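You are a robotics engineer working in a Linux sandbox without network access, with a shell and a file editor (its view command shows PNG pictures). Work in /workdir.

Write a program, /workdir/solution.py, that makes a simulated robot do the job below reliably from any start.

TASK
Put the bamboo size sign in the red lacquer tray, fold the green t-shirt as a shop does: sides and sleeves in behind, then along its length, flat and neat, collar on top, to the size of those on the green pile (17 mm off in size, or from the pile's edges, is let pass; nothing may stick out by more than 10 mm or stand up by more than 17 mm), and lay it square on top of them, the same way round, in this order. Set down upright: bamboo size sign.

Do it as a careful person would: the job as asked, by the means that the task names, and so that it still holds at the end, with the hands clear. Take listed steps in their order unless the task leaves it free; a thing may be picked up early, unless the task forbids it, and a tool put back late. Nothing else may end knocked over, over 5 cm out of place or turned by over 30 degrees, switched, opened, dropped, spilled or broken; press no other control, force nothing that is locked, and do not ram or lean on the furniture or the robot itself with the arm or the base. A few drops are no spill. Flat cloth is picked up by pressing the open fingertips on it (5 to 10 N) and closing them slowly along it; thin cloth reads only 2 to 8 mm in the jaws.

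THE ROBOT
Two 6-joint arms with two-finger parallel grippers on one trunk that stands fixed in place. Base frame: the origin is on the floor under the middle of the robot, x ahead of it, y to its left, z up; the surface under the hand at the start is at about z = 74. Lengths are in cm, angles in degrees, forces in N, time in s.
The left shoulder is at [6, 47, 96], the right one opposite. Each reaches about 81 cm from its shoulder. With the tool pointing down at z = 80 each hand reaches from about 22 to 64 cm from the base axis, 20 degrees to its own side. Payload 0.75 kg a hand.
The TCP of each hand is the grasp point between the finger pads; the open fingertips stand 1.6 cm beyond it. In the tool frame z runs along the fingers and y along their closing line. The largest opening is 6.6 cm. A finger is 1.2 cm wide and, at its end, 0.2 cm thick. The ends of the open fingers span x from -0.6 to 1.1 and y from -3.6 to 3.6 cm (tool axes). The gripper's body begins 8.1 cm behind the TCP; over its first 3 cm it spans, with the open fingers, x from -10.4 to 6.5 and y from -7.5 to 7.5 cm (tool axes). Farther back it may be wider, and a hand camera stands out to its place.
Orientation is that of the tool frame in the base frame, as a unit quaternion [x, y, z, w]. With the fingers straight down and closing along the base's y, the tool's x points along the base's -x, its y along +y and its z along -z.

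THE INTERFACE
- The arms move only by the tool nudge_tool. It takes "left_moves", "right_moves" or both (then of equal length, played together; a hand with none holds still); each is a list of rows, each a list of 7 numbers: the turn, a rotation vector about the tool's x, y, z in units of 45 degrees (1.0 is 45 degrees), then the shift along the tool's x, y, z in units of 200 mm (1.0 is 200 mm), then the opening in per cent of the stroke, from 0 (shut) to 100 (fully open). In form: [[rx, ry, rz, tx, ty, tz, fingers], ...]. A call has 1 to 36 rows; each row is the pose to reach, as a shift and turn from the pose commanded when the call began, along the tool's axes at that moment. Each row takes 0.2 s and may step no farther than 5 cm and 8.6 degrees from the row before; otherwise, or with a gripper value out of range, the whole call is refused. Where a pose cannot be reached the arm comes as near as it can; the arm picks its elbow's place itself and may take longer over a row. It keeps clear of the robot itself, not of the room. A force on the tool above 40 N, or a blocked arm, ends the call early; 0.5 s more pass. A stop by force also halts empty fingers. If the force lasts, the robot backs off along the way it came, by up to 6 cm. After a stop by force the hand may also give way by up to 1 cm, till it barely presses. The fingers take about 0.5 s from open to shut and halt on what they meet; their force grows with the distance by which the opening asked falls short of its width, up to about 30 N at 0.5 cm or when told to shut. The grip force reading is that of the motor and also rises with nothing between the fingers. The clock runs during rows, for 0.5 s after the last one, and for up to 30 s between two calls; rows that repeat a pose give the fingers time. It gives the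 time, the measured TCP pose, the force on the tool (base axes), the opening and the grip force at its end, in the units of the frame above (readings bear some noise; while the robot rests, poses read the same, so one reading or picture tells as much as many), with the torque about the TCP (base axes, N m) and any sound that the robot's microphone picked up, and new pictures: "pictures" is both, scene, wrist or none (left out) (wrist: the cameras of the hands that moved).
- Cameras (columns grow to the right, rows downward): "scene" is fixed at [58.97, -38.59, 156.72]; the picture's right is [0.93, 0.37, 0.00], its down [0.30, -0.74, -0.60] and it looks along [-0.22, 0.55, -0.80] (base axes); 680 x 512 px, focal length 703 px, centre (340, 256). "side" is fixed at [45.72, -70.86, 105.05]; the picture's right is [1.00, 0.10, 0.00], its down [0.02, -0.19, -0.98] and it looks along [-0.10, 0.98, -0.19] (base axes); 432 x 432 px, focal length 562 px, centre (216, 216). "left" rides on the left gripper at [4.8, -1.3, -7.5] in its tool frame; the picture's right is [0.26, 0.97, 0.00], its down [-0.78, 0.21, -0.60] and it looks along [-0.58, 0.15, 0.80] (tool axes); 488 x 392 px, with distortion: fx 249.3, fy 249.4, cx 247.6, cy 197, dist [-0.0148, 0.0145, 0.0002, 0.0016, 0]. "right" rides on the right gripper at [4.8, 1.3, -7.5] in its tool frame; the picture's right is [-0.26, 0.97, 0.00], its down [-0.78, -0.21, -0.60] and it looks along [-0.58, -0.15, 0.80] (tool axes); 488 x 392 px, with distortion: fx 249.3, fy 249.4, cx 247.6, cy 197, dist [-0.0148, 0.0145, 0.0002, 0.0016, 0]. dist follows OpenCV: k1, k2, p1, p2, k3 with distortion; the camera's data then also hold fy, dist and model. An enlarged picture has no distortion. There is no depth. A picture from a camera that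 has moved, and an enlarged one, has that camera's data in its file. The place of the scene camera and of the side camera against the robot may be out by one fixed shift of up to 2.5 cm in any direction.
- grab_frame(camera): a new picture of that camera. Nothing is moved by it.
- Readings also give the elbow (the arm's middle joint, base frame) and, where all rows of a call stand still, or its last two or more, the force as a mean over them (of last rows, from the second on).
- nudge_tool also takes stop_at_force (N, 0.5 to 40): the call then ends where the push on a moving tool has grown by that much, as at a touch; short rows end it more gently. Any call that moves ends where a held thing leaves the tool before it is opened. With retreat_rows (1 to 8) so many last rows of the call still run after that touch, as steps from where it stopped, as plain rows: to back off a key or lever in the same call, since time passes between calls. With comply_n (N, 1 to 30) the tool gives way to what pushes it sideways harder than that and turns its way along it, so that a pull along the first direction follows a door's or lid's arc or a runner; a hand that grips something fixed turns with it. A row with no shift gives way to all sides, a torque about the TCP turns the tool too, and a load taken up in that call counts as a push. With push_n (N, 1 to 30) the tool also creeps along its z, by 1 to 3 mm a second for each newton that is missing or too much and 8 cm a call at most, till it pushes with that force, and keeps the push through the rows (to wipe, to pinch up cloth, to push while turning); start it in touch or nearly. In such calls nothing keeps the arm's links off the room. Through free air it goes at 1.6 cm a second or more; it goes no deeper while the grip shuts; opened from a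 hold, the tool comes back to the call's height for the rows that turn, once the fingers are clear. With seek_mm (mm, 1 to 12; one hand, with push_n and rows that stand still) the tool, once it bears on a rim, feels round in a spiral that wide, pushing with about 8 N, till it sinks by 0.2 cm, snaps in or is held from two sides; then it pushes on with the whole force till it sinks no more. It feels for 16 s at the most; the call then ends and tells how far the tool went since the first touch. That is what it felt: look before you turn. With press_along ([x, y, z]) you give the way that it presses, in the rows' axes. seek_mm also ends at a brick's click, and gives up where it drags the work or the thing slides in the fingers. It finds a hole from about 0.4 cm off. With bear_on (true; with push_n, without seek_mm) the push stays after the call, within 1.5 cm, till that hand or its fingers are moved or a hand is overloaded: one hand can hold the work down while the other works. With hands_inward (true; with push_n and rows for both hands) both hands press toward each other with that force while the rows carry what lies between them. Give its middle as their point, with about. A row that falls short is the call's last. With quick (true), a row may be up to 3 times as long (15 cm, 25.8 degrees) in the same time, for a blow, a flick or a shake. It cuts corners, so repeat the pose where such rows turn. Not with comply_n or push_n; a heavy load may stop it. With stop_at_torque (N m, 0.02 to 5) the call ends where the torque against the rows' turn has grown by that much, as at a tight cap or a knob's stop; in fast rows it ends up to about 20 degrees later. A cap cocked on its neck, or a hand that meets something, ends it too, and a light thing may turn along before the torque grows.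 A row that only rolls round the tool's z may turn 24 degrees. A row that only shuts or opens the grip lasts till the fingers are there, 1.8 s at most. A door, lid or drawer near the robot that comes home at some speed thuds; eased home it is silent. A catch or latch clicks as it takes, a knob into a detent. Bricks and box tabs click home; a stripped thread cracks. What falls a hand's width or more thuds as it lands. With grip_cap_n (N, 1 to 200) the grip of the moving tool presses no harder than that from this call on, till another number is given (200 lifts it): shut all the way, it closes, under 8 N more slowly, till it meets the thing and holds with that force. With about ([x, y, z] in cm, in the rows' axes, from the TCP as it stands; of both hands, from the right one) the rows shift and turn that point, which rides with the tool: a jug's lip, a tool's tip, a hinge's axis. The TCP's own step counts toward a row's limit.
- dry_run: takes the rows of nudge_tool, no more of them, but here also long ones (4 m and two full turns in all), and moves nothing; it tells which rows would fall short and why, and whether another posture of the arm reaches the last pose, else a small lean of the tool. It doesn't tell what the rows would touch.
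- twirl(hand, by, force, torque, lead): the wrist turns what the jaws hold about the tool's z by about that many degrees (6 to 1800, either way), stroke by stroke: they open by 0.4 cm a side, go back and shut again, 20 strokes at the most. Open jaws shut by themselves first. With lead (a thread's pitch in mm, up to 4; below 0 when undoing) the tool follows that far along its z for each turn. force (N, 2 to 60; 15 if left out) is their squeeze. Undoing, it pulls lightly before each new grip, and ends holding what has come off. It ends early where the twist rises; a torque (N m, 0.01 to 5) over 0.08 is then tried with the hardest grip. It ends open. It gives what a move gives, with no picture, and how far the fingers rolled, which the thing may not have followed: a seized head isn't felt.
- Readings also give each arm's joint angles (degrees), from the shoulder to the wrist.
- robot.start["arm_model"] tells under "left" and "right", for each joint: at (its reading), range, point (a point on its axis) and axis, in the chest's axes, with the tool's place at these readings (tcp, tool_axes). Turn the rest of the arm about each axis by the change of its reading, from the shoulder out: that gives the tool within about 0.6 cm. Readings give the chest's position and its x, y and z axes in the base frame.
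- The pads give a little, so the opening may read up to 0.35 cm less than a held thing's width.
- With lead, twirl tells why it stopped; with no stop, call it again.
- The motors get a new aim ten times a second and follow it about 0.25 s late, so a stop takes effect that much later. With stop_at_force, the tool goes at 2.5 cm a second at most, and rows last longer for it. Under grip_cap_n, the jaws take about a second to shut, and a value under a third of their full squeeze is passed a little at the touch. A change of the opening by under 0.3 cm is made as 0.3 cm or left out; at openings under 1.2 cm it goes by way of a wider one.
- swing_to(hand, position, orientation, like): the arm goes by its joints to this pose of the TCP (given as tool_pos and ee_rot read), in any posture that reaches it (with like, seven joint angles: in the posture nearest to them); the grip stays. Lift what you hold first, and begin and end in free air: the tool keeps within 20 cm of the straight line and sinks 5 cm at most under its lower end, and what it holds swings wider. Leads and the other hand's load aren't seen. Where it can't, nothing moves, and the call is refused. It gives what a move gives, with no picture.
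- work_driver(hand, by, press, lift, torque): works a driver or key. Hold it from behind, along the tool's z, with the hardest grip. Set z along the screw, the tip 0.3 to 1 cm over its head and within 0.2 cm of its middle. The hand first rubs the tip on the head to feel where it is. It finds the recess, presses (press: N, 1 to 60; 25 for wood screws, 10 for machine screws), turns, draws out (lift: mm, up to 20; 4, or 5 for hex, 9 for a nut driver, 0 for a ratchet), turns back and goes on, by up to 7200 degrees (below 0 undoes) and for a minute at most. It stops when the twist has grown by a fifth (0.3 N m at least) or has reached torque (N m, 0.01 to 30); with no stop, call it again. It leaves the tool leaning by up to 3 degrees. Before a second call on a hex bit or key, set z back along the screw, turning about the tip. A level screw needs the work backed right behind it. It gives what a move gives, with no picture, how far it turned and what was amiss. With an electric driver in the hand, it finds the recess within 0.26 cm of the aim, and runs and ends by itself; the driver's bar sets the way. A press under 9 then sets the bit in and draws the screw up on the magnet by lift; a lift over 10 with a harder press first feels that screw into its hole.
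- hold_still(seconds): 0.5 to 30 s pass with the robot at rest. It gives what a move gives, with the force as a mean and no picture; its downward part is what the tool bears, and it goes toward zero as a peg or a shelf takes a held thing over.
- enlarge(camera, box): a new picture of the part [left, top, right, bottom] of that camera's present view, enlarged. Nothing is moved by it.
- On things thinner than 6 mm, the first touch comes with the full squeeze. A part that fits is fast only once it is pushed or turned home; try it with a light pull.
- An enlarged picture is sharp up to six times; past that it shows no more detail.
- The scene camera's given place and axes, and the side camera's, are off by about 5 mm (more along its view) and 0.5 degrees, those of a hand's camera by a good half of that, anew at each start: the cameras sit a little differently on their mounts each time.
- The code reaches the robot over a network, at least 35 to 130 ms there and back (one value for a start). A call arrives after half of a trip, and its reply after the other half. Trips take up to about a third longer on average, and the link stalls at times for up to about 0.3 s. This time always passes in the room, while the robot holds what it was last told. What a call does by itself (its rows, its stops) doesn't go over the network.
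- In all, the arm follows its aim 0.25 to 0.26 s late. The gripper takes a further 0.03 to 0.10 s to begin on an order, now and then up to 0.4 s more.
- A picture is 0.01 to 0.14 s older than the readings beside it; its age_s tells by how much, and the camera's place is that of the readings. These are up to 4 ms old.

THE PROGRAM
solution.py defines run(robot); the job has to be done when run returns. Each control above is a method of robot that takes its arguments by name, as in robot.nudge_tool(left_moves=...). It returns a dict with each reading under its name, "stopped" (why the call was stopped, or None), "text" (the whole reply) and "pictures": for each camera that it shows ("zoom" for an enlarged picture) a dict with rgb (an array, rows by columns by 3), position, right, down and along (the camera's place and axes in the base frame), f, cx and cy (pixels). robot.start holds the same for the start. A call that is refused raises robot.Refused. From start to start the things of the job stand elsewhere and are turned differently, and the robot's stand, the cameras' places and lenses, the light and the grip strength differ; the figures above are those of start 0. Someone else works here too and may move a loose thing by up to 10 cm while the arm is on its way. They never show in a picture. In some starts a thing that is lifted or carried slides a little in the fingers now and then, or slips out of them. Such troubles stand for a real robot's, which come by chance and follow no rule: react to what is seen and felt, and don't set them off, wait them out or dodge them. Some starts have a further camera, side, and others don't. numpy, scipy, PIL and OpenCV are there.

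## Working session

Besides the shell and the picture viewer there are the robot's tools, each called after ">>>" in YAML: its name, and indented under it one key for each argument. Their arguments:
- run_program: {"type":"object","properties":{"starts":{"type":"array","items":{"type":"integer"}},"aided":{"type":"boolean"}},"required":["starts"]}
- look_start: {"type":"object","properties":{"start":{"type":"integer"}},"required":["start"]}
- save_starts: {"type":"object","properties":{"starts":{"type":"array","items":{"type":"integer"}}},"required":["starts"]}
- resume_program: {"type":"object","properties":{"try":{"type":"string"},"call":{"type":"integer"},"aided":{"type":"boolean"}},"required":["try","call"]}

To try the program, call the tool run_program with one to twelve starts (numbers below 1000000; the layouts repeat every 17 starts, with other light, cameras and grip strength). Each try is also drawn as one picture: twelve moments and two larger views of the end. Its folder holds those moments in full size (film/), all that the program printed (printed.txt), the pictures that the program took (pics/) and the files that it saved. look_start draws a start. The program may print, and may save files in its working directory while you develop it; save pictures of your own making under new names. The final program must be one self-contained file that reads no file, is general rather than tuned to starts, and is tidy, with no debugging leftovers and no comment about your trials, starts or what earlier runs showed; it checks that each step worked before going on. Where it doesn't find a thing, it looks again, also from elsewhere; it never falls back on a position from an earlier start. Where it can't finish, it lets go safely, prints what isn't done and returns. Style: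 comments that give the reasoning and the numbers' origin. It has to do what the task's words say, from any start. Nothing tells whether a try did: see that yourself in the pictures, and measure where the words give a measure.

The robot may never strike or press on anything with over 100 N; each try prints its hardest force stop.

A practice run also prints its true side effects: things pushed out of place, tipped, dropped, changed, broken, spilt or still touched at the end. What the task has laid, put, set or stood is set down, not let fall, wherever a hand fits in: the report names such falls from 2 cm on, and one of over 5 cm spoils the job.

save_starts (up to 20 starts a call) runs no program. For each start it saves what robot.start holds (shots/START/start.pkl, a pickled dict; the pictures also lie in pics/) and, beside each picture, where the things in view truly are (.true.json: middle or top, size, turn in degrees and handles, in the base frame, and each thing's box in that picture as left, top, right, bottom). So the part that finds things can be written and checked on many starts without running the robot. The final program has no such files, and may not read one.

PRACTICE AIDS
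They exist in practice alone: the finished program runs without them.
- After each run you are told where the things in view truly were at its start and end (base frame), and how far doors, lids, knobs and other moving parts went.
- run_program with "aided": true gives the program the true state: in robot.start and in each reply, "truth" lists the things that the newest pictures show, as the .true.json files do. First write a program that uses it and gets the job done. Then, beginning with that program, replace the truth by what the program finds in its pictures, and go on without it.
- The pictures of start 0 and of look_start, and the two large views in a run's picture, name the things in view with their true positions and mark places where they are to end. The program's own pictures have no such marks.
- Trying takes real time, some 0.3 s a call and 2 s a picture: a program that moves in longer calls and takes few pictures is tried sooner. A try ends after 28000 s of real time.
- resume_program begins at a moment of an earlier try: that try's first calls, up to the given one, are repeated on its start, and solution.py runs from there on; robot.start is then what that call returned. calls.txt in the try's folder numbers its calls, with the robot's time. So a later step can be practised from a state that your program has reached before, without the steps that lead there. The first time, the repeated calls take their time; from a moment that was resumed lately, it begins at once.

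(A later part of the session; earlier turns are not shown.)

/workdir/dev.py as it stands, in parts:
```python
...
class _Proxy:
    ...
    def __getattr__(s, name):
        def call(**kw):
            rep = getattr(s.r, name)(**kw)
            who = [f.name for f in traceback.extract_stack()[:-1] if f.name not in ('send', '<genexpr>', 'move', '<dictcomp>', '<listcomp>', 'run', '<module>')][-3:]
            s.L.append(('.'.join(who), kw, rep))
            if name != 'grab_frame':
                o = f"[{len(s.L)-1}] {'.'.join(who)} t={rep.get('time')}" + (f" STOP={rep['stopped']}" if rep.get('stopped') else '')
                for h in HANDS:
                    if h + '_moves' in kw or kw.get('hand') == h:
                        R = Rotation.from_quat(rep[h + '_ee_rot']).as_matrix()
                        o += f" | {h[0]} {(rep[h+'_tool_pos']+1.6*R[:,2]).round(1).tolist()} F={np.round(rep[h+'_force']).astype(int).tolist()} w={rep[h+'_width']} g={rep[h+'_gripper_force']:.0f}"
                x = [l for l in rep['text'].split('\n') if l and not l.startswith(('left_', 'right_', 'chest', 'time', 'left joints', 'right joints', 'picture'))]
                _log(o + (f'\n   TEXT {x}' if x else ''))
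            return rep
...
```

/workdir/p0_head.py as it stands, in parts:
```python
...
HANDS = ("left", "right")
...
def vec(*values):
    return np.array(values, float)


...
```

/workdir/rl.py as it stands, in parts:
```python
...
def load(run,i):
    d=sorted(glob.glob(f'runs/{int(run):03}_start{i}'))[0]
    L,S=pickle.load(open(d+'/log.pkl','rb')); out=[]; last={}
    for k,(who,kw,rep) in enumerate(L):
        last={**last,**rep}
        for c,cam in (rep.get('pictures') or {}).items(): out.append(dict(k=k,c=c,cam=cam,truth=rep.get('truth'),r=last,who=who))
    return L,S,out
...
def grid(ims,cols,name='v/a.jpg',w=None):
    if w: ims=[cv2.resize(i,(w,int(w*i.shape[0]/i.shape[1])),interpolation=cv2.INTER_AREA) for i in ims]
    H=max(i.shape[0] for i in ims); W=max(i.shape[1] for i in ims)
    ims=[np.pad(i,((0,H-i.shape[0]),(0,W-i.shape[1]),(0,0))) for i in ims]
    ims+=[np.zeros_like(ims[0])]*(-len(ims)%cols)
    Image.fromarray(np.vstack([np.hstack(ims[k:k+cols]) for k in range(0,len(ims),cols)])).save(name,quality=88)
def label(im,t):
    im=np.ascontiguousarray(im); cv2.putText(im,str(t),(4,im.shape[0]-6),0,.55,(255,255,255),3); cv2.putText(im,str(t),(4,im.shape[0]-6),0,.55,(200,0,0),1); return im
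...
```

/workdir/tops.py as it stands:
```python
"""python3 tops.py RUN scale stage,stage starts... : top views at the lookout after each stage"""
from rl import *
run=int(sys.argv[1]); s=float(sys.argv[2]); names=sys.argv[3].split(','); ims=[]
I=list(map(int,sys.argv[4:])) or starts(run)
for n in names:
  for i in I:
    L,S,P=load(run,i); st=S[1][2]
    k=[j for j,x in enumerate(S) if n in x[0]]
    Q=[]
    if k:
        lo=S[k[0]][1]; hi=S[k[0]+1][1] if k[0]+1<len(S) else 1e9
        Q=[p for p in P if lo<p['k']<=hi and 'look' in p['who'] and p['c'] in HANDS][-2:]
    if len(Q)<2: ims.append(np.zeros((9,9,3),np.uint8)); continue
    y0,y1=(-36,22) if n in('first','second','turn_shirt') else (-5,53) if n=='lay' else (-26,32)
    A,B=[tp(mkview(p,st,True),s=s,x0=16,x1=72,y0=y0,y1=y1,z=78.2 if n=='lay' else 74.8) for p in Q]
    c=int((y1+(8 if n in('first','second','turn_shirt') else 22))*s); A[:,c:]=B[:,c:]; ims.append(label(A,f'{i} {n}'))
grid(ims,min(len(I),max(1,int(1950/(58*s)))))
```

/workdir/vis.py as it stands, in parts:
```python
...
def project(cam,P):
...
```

View /workdir/v/a.jpg

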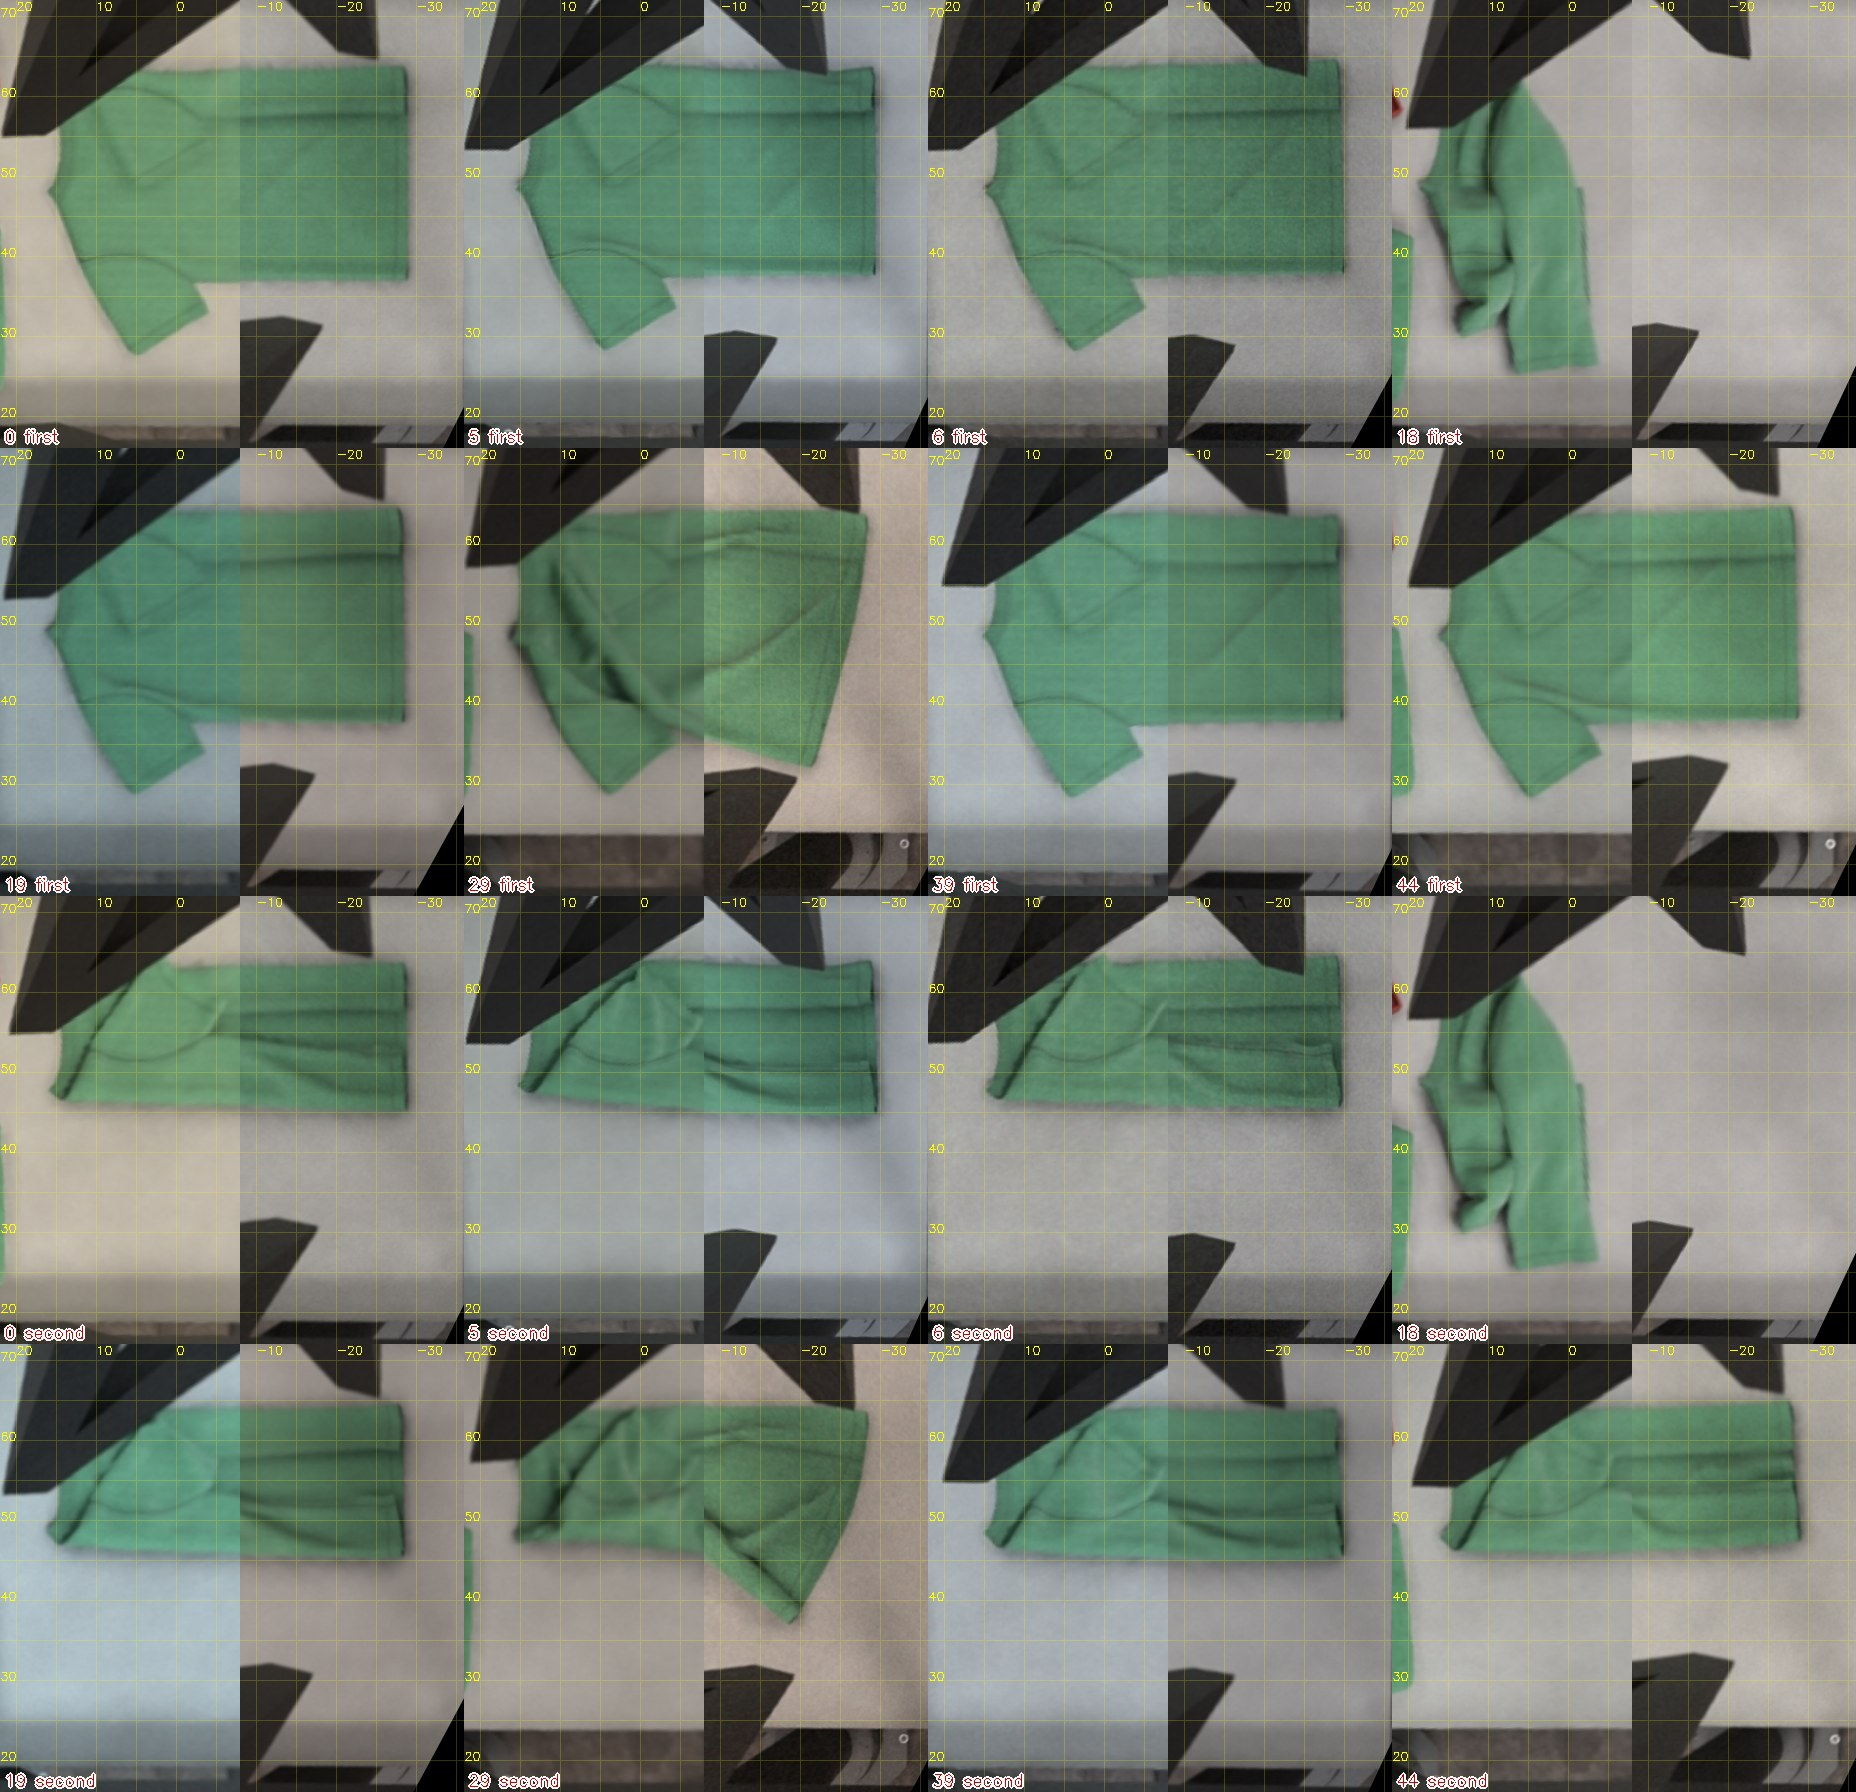

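```bash
cd /workdir && python3 tops.py 10 6.7 turn_strip,half,lay 0 5 6 19 39; sed -i "s/'run', '<module>')/'run', '<module>', '_run_code', '_run_module_as_main')/" dev.py; sed -n '/== fold_first/,$p' runs/010_start0/log.txt | grep -v 'travel' | sed 's/_run_module_as_main.//; s/_run_code.//'
```

```text
== fold_first_side (after call 30) cpu=1.2
  # part [39.03, -31.64, 78.73] 1.0
  # part [41.19, -29.97, 84.36] 1.0
[32] fold_first_side.pinch.hover t=37.9 | l [36.4, 8.8, 77.1] F=[0, 0, 3] w=3.57 g=0 | r [31.2, -25.0, 77.1] F=[1, 1, 3] w=3.65 g=0
  # hand error left [0.14, 0.19, 0.14, -0.35, 0.03, 1.66] [0.21, 0.0, 0.0]
  # hand error right [-0.28, -0.07, 0.1, 0.1, 0.43, 0.64] [0.21, 0.0, 0.0]
[35] pinch.press.shift t=40.3 | l [35.9, 8.5, 74.2] F=[-2, 1, 6] w=3.57 g=0 | r [31.2, -25.1, 74.3] F=[-1, 0, 4] w=3.65 g=0
[36] fold_first_side.pinch.shut t=43.1 | l [36.0, 8.4, 74.1] F=[-1, 2, 8] w=0.32 g=30 | r [31.3, -25.1, 74.2] F=[-3, 0, 10] w=0.35 g=23
[37] fold_first_side.carry t=46.5 | l [23.3, 10.0, 111.7] F=[0, -4, -2] w=0.32 g=30 | r [23.3, -25.8, 112.5] F=[1, 2, -4] w=0.35 g=23
[38] fold_first_side.carry t=52.0 | l [60.9, 9.8, 75.9] F=[1, -2, 2] w=0.32 g=30 | r [60.0, -25.0, 75.5] F=[-7, -2, 2] w=0.35 g=23
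[39] fold_first_side t=57.6 | l [61.2, 10.4, 75.7] F=[0, -1, 2] w=2.44 g=0 | r [60.3, -25.3, 75.5] F=[-4, -2, 2] w=2.44 g=0
[41] fold_first_side.carry t=59.3 | l [62.7, 11.1, 80.6] F=[1, 0, -4] w=2.44 g=0 | r [62.5, -26.1, 81.5] F=[9, 3, -4] w=2.44 g=0
== fold_second_side (after call 44) cpu=1.6
  # part [53.77, -28.88, 90.45] 1.0
  # part [53.48, -28.85, 90.01] 1.0
  # far [10.45, 9.78]
[46] fold_second_side.clamp.hover t=65.2 | l [28.8, 3.0, 76.8] F=[1, -1, 2] w=4.58 g=0 | r [37.0, -26.3, 77.2] F=[2, 0, 3] w=4.61 g=0
  # hand error left [-0.07, 0.16, 0.1, -0.57, -0.58, 2.23] [0.35, 0.0, 0.0]
  # hand error right [-0.1, -0.19, 0.05, -0.06, 0.5, 0.95] [0.4, 0.0, 0.0]
[49] clamp.press.shift t=67.5 | l [28.7, 3.2, 74.2] F=[-2, 4, 13] w=4.58 g=0 | r [36.9, -26.4, 75.0] F=[0, 0, 2] w=4.61 g=0
[52] fold_second_side.clamp.shut t=70.0 | l [30.5, 3.9, 74.1] F=[-1, -5, 8] w=0.23 g=30 | r [39.2, -26.3, 74.4] F=[-6, -2, 6] w=0.2 g=30
[55] fold_second_side.carry t=74.2 | l [59.6, 4.6, 76.5] F=[2, -2, 2] w=0.23 g=30 | r [51.0, -25.7, 75.8] F=[5, 3, 0] w=0.2 g=30
  # ends [0.23, -0.14, 0.07] [-0.55, 0.59, 0.22]
[56] fold_second_side.let_go t=75.6 | l [59.5, 4.8, 76.3] F=[-5, 3, 1] w=2.41 g=0 | r [51.0, -25.7, 75.8] F=[-2, -1, 0] w=2.38 g=0
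[58] fold_second_side.let_go.carry t=77.3 | l [62.7, 2.9, 80.7] F=[0, -1, -4] w=2.41 g=0 | r [54.9, -25.7, 81.2] F=[0, 0, -4] w=2.38 g=0
== turn_strip (after call 62) cpu=2.0
  # strip 0.87 [54.36, -28.81, 89.2] [18.64, 16.88] [42.49, 42.54]
[64] turn_strip.slide.hover t=83.2 | l [55.3, 7.4, 77.2] F=[1, -1, 2] w=0.0 g=24 | r [54.1, -18.4, 78.0] F=[1, 1, 2] w=0.0 g=22
[65] slide.press.shift t=85.4 | l [54.9, 7.3, 74.6] F=[-10, 9, 6] w=0.0 g=24 | r [54.3, -18.5, 74.9] F=[0, 1, 2] w=0.0 g=22
[66] turn_strip.slide.carry t=90.8 | l [30.0, -1.4, 74.4] F=[-4, 10, 5] w=0.0 g=24 | r [56.5, -0.6, 74.6] F=[4, 4, 4] w=0.0 g=22
[67] turn_strip.slide.shift t=91.8 | l [29.5, -1.0, 78.2] F=[1, 0, -4] w=0.0 g=24 | r [56.1, -0.8, 78.5] F=[7, 6, -3] w=0.0 g=22
== fold_in_half (after call 70) cpu=2.1
  # strip 0.85 [66.36, -1.8, 179.61] [16.54, 17.31] [43.26, 43.1]
[72] fold_in_half.clamp.hover t=98.1 | l [28.5, 7.2, 77.6] F=[0, 0, 2] w=5.19 g=0 | r [27.4, -10.1, 77.7] F=[1, 0, 2] w=5.16 g=0
  # hand error left [-0.18, -0.24, 0.22, 0.52, -0.56, 2.25] [0.3, 0.0, 0.04]
  # hand error right [-0.38, -0.21, 0.13, -0.14, 0.35, 0.68] [0.21, 0.0, 0.0]
[75] clamp.press.shift t=100.5 | l [28.2, 7.5, 75.1] F=[0, -1, 2] w=5.19 g=0 | r [27.7, -10.5, 75.1] F=[-4, -5, 2] w=5.16 g=0
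[78] fold_in_half.clamp.shut t=102.6 | l [28.3, 3.9, 74.5] F=[0, 0, 4] w=0.35 g=29 | r [28.1, -6.5, 74.7] F=[1, 0, 4] w=0.29 g=28
[81] fold_in_half.carry t=107.2 | l [23.7, 5.2, 93.3] F=[1, 0, 3] w=0.32 g=28 | r [22.7, -7.8, 93.3] F=[1, 1, 3] w=0.29 g=27
[85] fold_in_half.carry t=110.8 | l [39.2, 5.1, 77.6] F=[-5, 3, 3] w=0.32 g=28 | r [38.1, -7.7, 77.6] F=[-6, -3, 2] w=0.29 g=28
[88] fold_in_half.let_go t=112.5 | l [39.1, 5.1, 77.6] F=[-1, 0, 0] w=2.44 g=0 | r [38.1, -7.7, 77.6] F=[2, 1, -1] w=2.38 g=0
[90] fold_in_half.let_go.carry t=114.3 | l [39.4, 9.7, 86.7] F=[5, -4, -4] w=2.44 g=0 | r [38.2, -12.1, 86.5] F=[3, 2, -4] w=2.38 g=0
  # packet aim [33.7, -1.63, -0.39]
== lay_on_pile (after call 96) cpu=2.5
  # packet [33.72, -1.95, -0.35] [21.77, 19.41] [9.88, 9.54] [10.12, 9.29] [11.08, 10.72]
[98] lay_on_pile.clamp.hover t=122.3 | l [34.4, 7.6, 78.8] F=[0, 0, 2] w=6.61 g=0
  # hand error left [0.18, -0.13, 0.14, 0.03, -1.1, 2.4] [0.31, 0.02, 0.07]
[100] clamp.press.shift t=124.6 | l [33.4, 7.8, 76.1] F=[-2, 3, 4] w=6.61 g=0
[102] lay_on_pile.clamp.shut t=126.5 | l [33.4, 3.2, 75.2] F=[0, -1, 4] w=0.78 g=14
[104] lay_on_pile.carry t=129.7 | l [34.0, 22.5, 85.9] F=[4, -3, -3] w=0.78 g=14
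[109] lay_on_pile.carry t=133.1 | l [33.1, 37.8, 80.6] F=[-3, -1, 3] w=0.78 g=14
[112] lay_on_pile.let_go t=134.3 | l [33.1, 37.8, 80.5] F=[-2, -1, 2] w=3.48 g=0
[114] lay_on_pile.let_go.carry t=136.1 | l [32.5, 42.8, 89.6] F=[0, 0, -4] w=3.48 g=0
```

View /workdir/v/a.jpg

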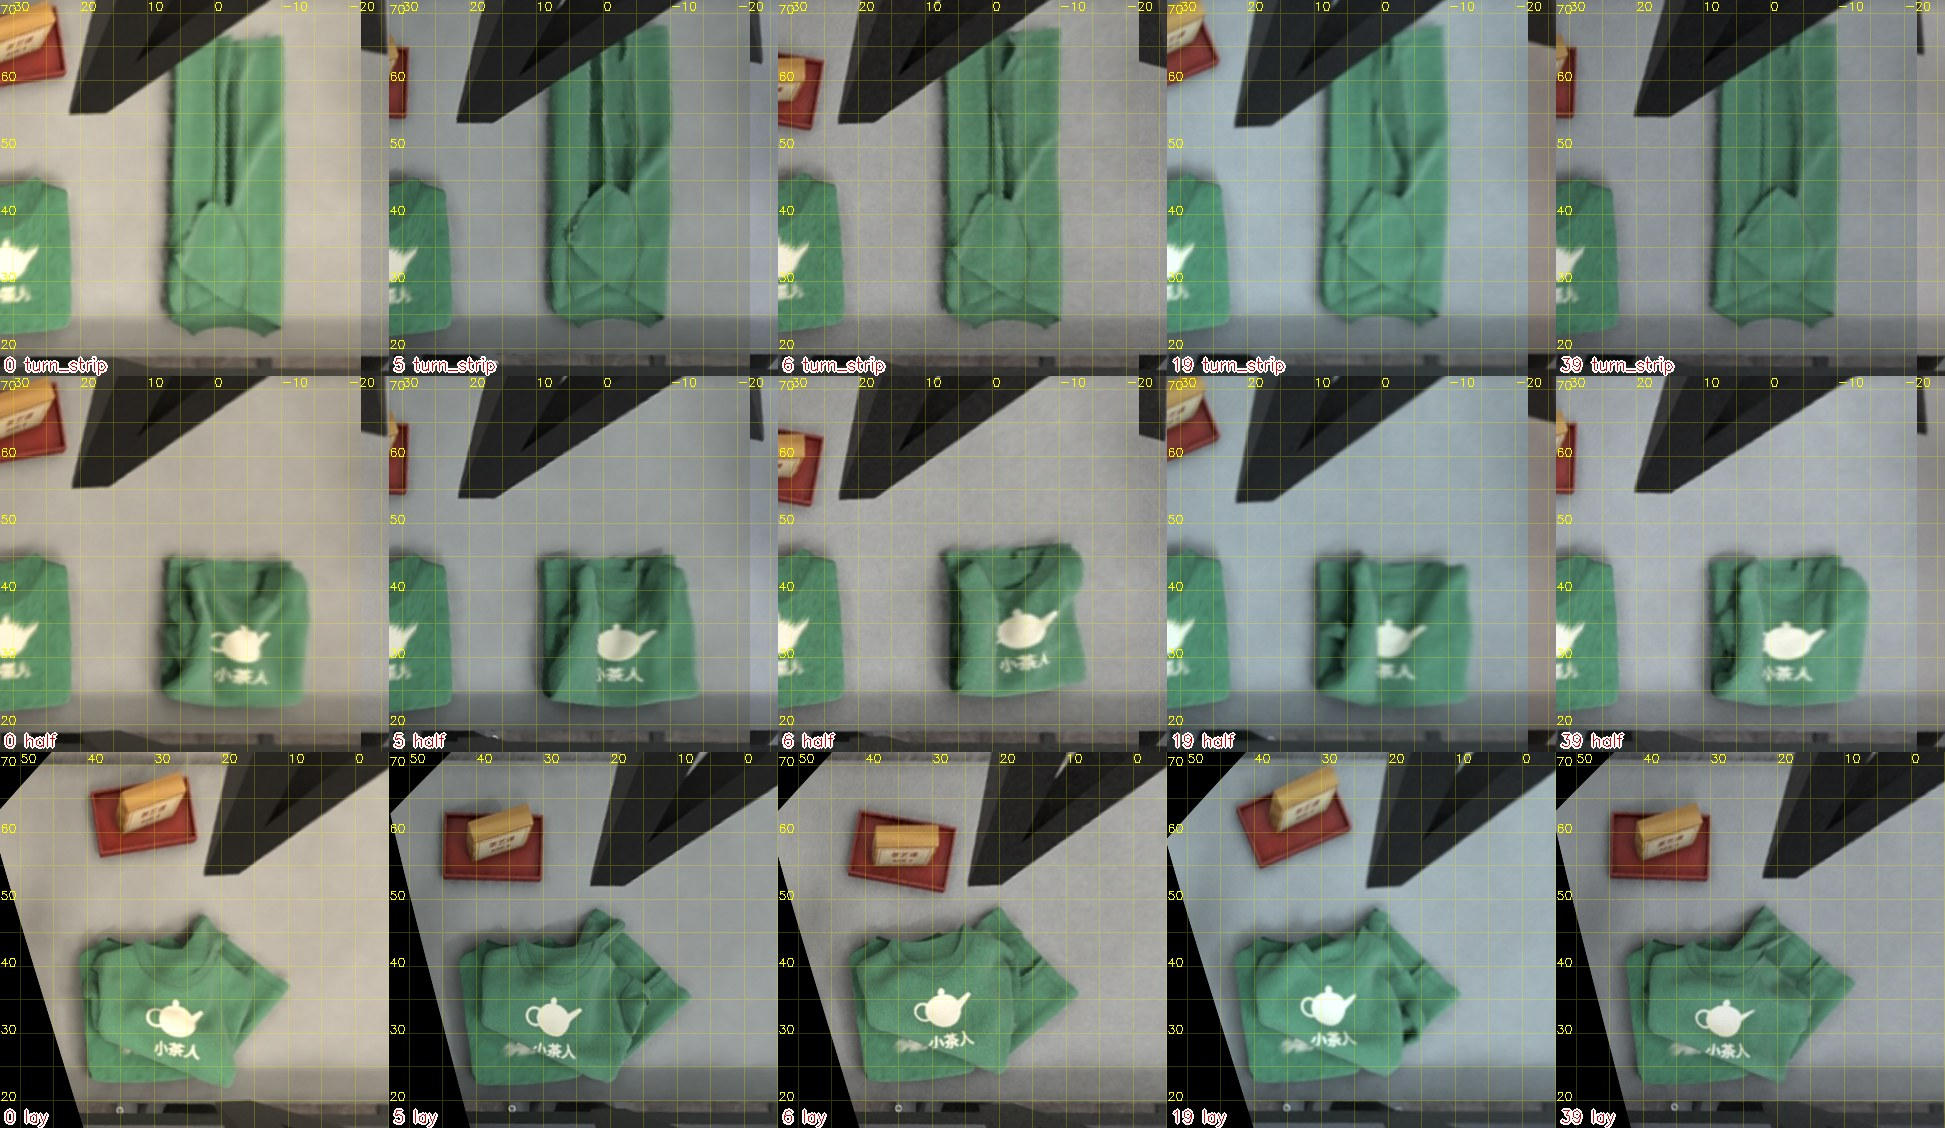

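```bash
cd /workdir && cat > sv.py <<'EOF'
"""python3 sv.py RUN START cols w k1 k2 ... : pictures of calls; side/scene cropped about the green"""
from rl import *
def crop(p,half=19):
    im=p['cam']['rgb']
    if p['c'] in HANDS: return im
    T=[t for t in p['truth'] or [] if t['name']=='green t-shirt']
    c=np.array(T[0]['centre']) if T else vec(38,5,78)
    u,v=project(p['cam'],c+[0,0,3]); d=(c-p['cam']['position'])@p['cam']['along']; r=int(half*p['cam']['f']/d); q=int(r*.8)
    im=np.pad(im,((300,300),(300,300),(0,0)))[int(v)+300-q:int(v)+300+q,int(u)+300-r:int(u)+300+r]
    return cv2.resize(im,(488,392),interpolation=cv2.INTER_CUBIC)
if __name__=='__main__':
    L,S,P=load(sys.argv[1],int(sys.argv[2])); K=list(map(int,sys.argv[5:]))
    if not K: print([(p['k'],p['c']) for p in P])
    else: grid([label(crop(p),f"{p['k']} {p['c']} {p['who'][-22:]}") for k in K for p in P if p['k']==k],int(sys.argv[3]),w=int(sys.argv[4]))
EOF
python3 sv.py 10 0 1 1; python3 sv.py 10 0 4 488 57 62 76 77 79 80 82 84 86 87 89 95 101 103 105 107; python3 - <<'EOF'
from rl import *
for i in (0,5,6,19,39,44):
    L,S,P=load(10,i); print(i,[(p['k'],get(p['truth'],'green t-shirt').get('top_z')) for p in P if 'look' in p['who'] and p['c']=='right' and p['k']>30])
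EOF
```

```text
[(0, 'scene'), (0, 'right'), (0, 'left'), (0, 'side'), (2, 'left'), (3, 'right'), (4, 'scene'), (6, 'left'), (8, 'left'), (12, 'left'), (13, 'right'), (14, 'scene'), (20, 'left'), (21, 'right'), (22, 'scene'), (29, 'left'), (30, 'right'), (33, 'left'), (34, 'right'), (40, 'side'), (43, 'left'), (44, 'right'), (47, 'left'), (48, 'right'), (50, 'left'), (51, 'right'), (53, 'left'), (54, 'right'), (57, 'side'), (60, 'left'), (61, 'right'), (62, 'side'), (69, 'left'), (70, 'right'), (73, 'left'), (74, 'right'), (76, 'left'), (77, 'right'), (79, 'left'), (80, 'right'), (82, 'side'), (83, 'scene'), (84, 'left'), (86, 'scene'), (87, 'left'), (89, 'side'), (93, 'left'), (94, 'right'), (95, 'side'), (96, 'scene'), (99, 'left'), (101, 'left'), (103, 'left'), (105, 'side'), (106, 'scene'), (107, 'left'), (108, 'right'), (110, 'scene'), (111, 'left'), (113, 'side'), (116, 'left'), (117, 'right'), (118, 'scene'), (119, 'side')]
0 [(44, 76.0), (61, 76.8), (70, 76.7), (94, 79.2), (117, 82.0)]
5 [(44, 76.3), (61, 76.6), (70, 76.4), (94, 78.8), (117, 82.0)]
6 [(44, 75.9), (61, 76.6), (70, 76.4), (94, 78.9), (117, 82.1)]
19 [(44, 75.8), (61, 76.5), (70, 76.5), (94, 79.7), (117, 82.8)]
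39 [(44, 76.1), (61, 76.4), (70, 76.6), (94, 79.6), (117, 81.8)]
44 [(44, 75.9), (61, 76.4), (70, 76.2)]
```

View /workdir/v/a.jpg

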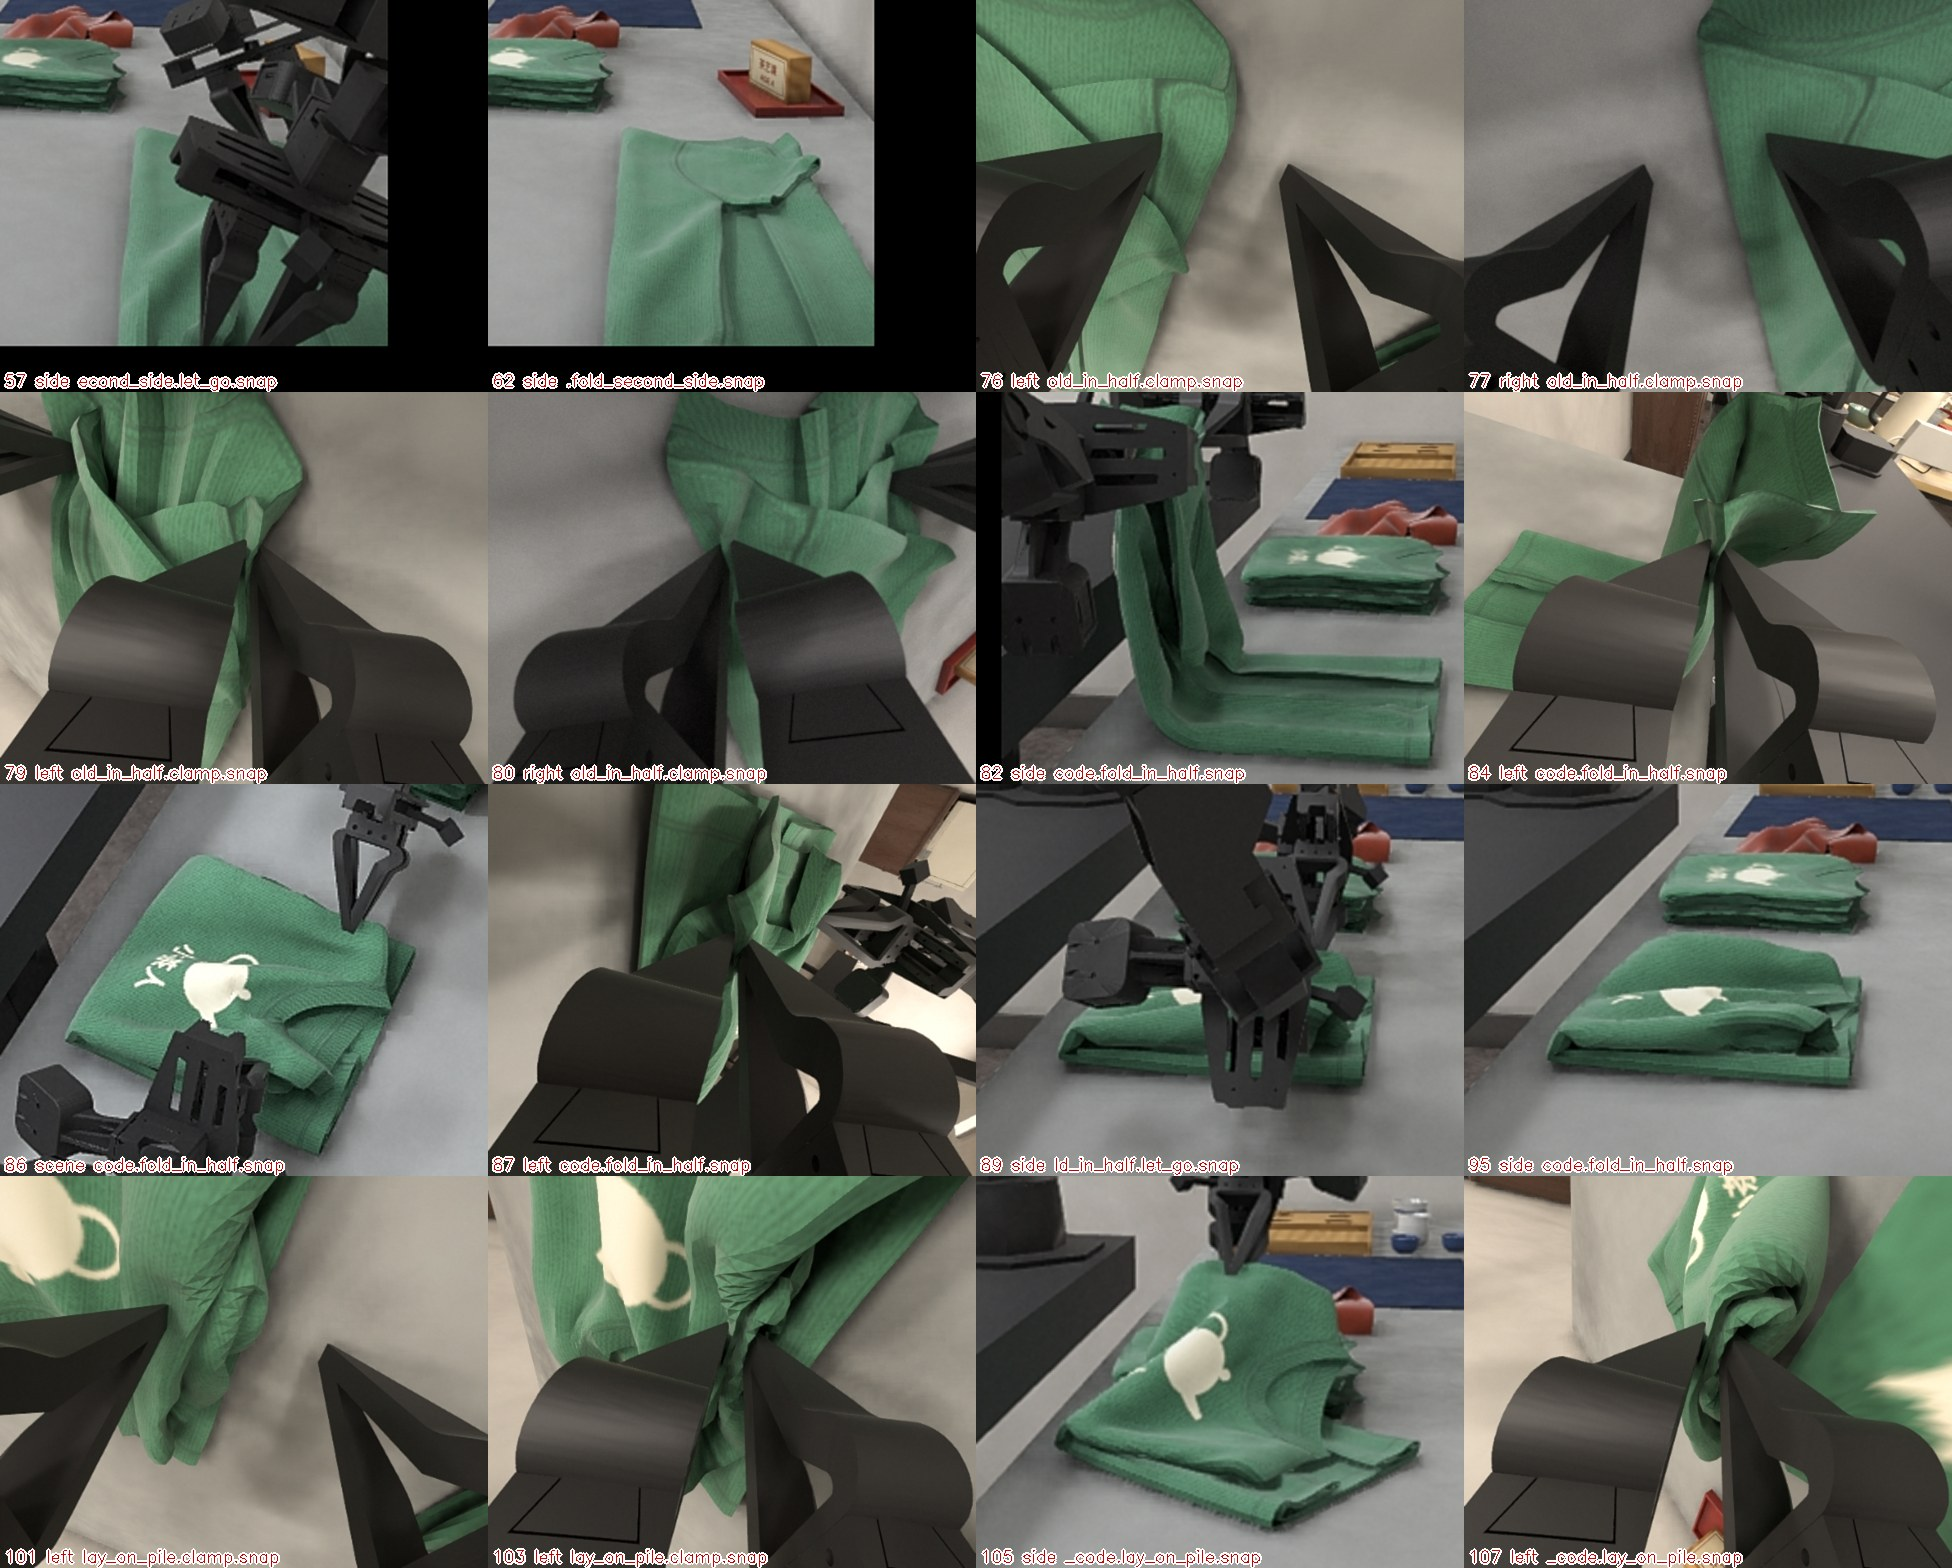

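```bash
cd /workdir && python3 - <<'EOF'
from sv import *
ims=[]
for i in (0,5,6,19,39):
    L,S,P=load(10,i); D={p['k']:p for p in P}
    for k in (61,70,83,86,94):
        t=get(D[k]['truth'],'green t-shirt'); print(i,k,t['own_corners'],t['neck'],t['centre'],t['top_z'])
    if i!=0:
      for k,h in ((82,17),(83,17),(95,15)): ims.append(label(crop(D[k],h),f'{i} {k}'))
      ims.append(label(crop(D[99]),f'{i} 99'))
grid(ims,4)
EOF
```

```text
0 61 [[57.5, -28.4, 74.8], [52.3, -28.2, 75.2], [62.8, 4.4, 76.7], [48.8, 5.7, 74.5]] [53.2, 14.1, 74.2] [54.5, -5.9, 74.7] 76.8
0 70 [[65.6, 0.4, 75.1], [65.5, -2.7, 75.3], [32.6, 6.9, 76.6], [31.5, -7.0, 74.5]] [23.1, -2.6, 74.2] [43.2, -1.4, 74.7] 76.7
0 83 [[44.1, 1.3, 75.3], [43.9, -4.0, 75.4], [26.0, -7.2, 79.9], [22.4, -5.7, 87.5]] [17.3, -0.5, 95.0] [27.6, -1.6, 81.2] 98.3
0 86 [[44.1, 1.3, 75.0], [43.9, -3.9, 75.2], [31.6, -9.0, 75.7], [34.8, 6.6, 75.8]] [42.7, -3.2, 74.9] [32.9, -1.4, 75.6] 79.3
0 94 [[44.1, 1.2, 74.7], [43.9, -3.9, 75.3], [31.5, -9.0, 75.7], [34.7, 6.5, 75.9]] [42.7, -3.2, 75.0] [32.8, -1.5, 75.5] 79.2
5 61 [[58.4, -29.1, 74.8], [49.7, -29.0, 75.7], [61.7, 1.9, 76.0], [49.1, 4.4, 74.5]] [53.3, 13.5, 74.2] [54.3, -6.8, 74.7] 76.6
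5 70 [[66.5, 2.9, 74.8], [66.3, -3.6, 75.7], [35.5, 6.6, 76.2], [33.2, -6.0, 74.5]] [24.1, -2.1, 74.2] [44.2, -0.5, 74.7] 76.4
5 83 [[44.1, 3.6, 74.8], [44.0, -4.9, 75.8], [25.8, -7.2, 80.3], [23.2, -4.7, 84.9]] [18.1, -3.1, 94.8] [27.9, -1.0, 81.1] 98.0
5 86 [[44.1, 4.0, 74.9], [44.0, -4.8, 75.7], [33.3, -8.7, 75.2], [36.1, 3.7, 75.0]] [42.4, -2.4, 74.9] [32.9, -0.8, 75.6] 78.8
5 94 [[44.1, 4.0, 75.0], [44.0, -4.8, 75.7], [33.3, -8.7, 75.1], [36.1, 3.7, 75.1]] [42.3, -2.4, 74.8] [32.8, -0.9, 75.6] 78.8
6 61 [[58.1, -29.2, 74.9], [52.0, -28.7, 75.6], [62.5, 3.2, 76.6], [48.8, 4.8, 74.6]] [52.6, 13.2, 74.2] [54.6, -6.7, 74.7] 76.6
6 70 [[66.5, 2.2, 75.3], [66.2, -1.9, 75.0], [33.5, 6.8, 76.4], [32.4, -6.8, 74.5]] [24.0, -3.1, 74.2] [43.9, -0.9, 74.7] 76.4
6 83 [[45.6, 1.5, 75.2], [45.6, -4.0, 75.0], [28.3, -9.3, 80.7], [25.3, -6.3, 89.2]] [19.9, -3.9, 96.3] [29.6, -2.6, 81.6] 99.7
6 86 [[45.6, 1.5, 74.8], [45.7, -4.0, 75.0], [33.2, -9.1, 75.9], [36.1, 3.7, 74.9]] [44.3, -2.4, 74.9] [34.6, -2.0, 75.6] 79.2
6 94 [[45.6, 1.5, 74.8], [45.7, -4.0, 75.0], [32.8, -9.2, 75.6], [36.1, 3.7, 74.9]] [44.3, -2.4, 74.9] [34.5, -2.0, 75.5] 78.9
19 61 [[58.0, -27.8, 75.5], [51.5, -27.5, 75.5], [60.8, 4.0, 75.7], [49.0, 6.0, 75.3]] [53.0, 14.7, 74.2] [54.2, -5.3, 74.7] 76.5
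19 70 [[66.6, 2.5, 75.9], [66.1, -1.6, 75.4], [35.0, 6.4, 75.6], [32.8, -5.2, 75.2]] [24.3, -1.0, 74.2] [44.2, 0.0, 74.7] 76.5
19 83 [[43.4, 4.2, 75.7], [42.9, -2.2, 75.5], [24.4, -7.4, 80.9], [32.6, 8.3, 85.2]] [18.0, -0.7, 93.3] [27.9, 0.1, 81.3] 97.7
19 86 [[43.4, 4.1, 75.3], [43.0, -2.0, 75.0], [29.8, -8.5, 76.0], [34.5, 8.9, 76.1]] [42.8, -1.8, 75.3] [32.6, 0.0, 75.7] 79.9
19 94 [[43.4, 4.0, 75.3], [43.0, -2.0, 75.0], [29.7, -8.7, 75.7], [34.4, 8.9, 76.1]] [42.8, -1.8, 75.3] [32.5, -0.1, 75.7] 79.7
39 61 [[58.2, -29.0, 74.9], [50.9, -29.1, 75.8], [60.8, 2.7, 75.9], [50.7, 4.1, 75.8]] [53.4, 13.4, 74.2] [54.3, -6.8, 74.7] 76.4
39 70 [[66.7, 3.0, 75.4], [66.7, -3.2, 75.8], [34.6, 6.0, 75.6], [33.4, -4.4, 75.4]] [24.2, -1.5, 74.2] [44.3, -0.4, 74.7] 76.6
39 83 [[43.7, 3.6, 75.5], [44.0, -4.3, 75.8], [27.2, -7.3, 81.0], [23.2, -3.8, 84.9]] [18.1, -2.5, 93.6] [27.9, -1.1, 81.0] 97.6
39 86 [[43.8, 3.5, 74.8], [44.0, -4.4, 75.4], [33.7, -8.3, 74.9], [34.3, 5.4, 74.8]] [42.6, -2.1, 74.6] [32.9, -0.9, 75.6] 79.7
39 94 [[43.8, 3.5, 75.1], [44.1, -4.3, 75.3], [33.7, -8.4, 74.9], [34.3, 5.4, 74.9]] [42.6, -2.1, 74.6] [32.8, -1.0, 75.5] 79.6
```

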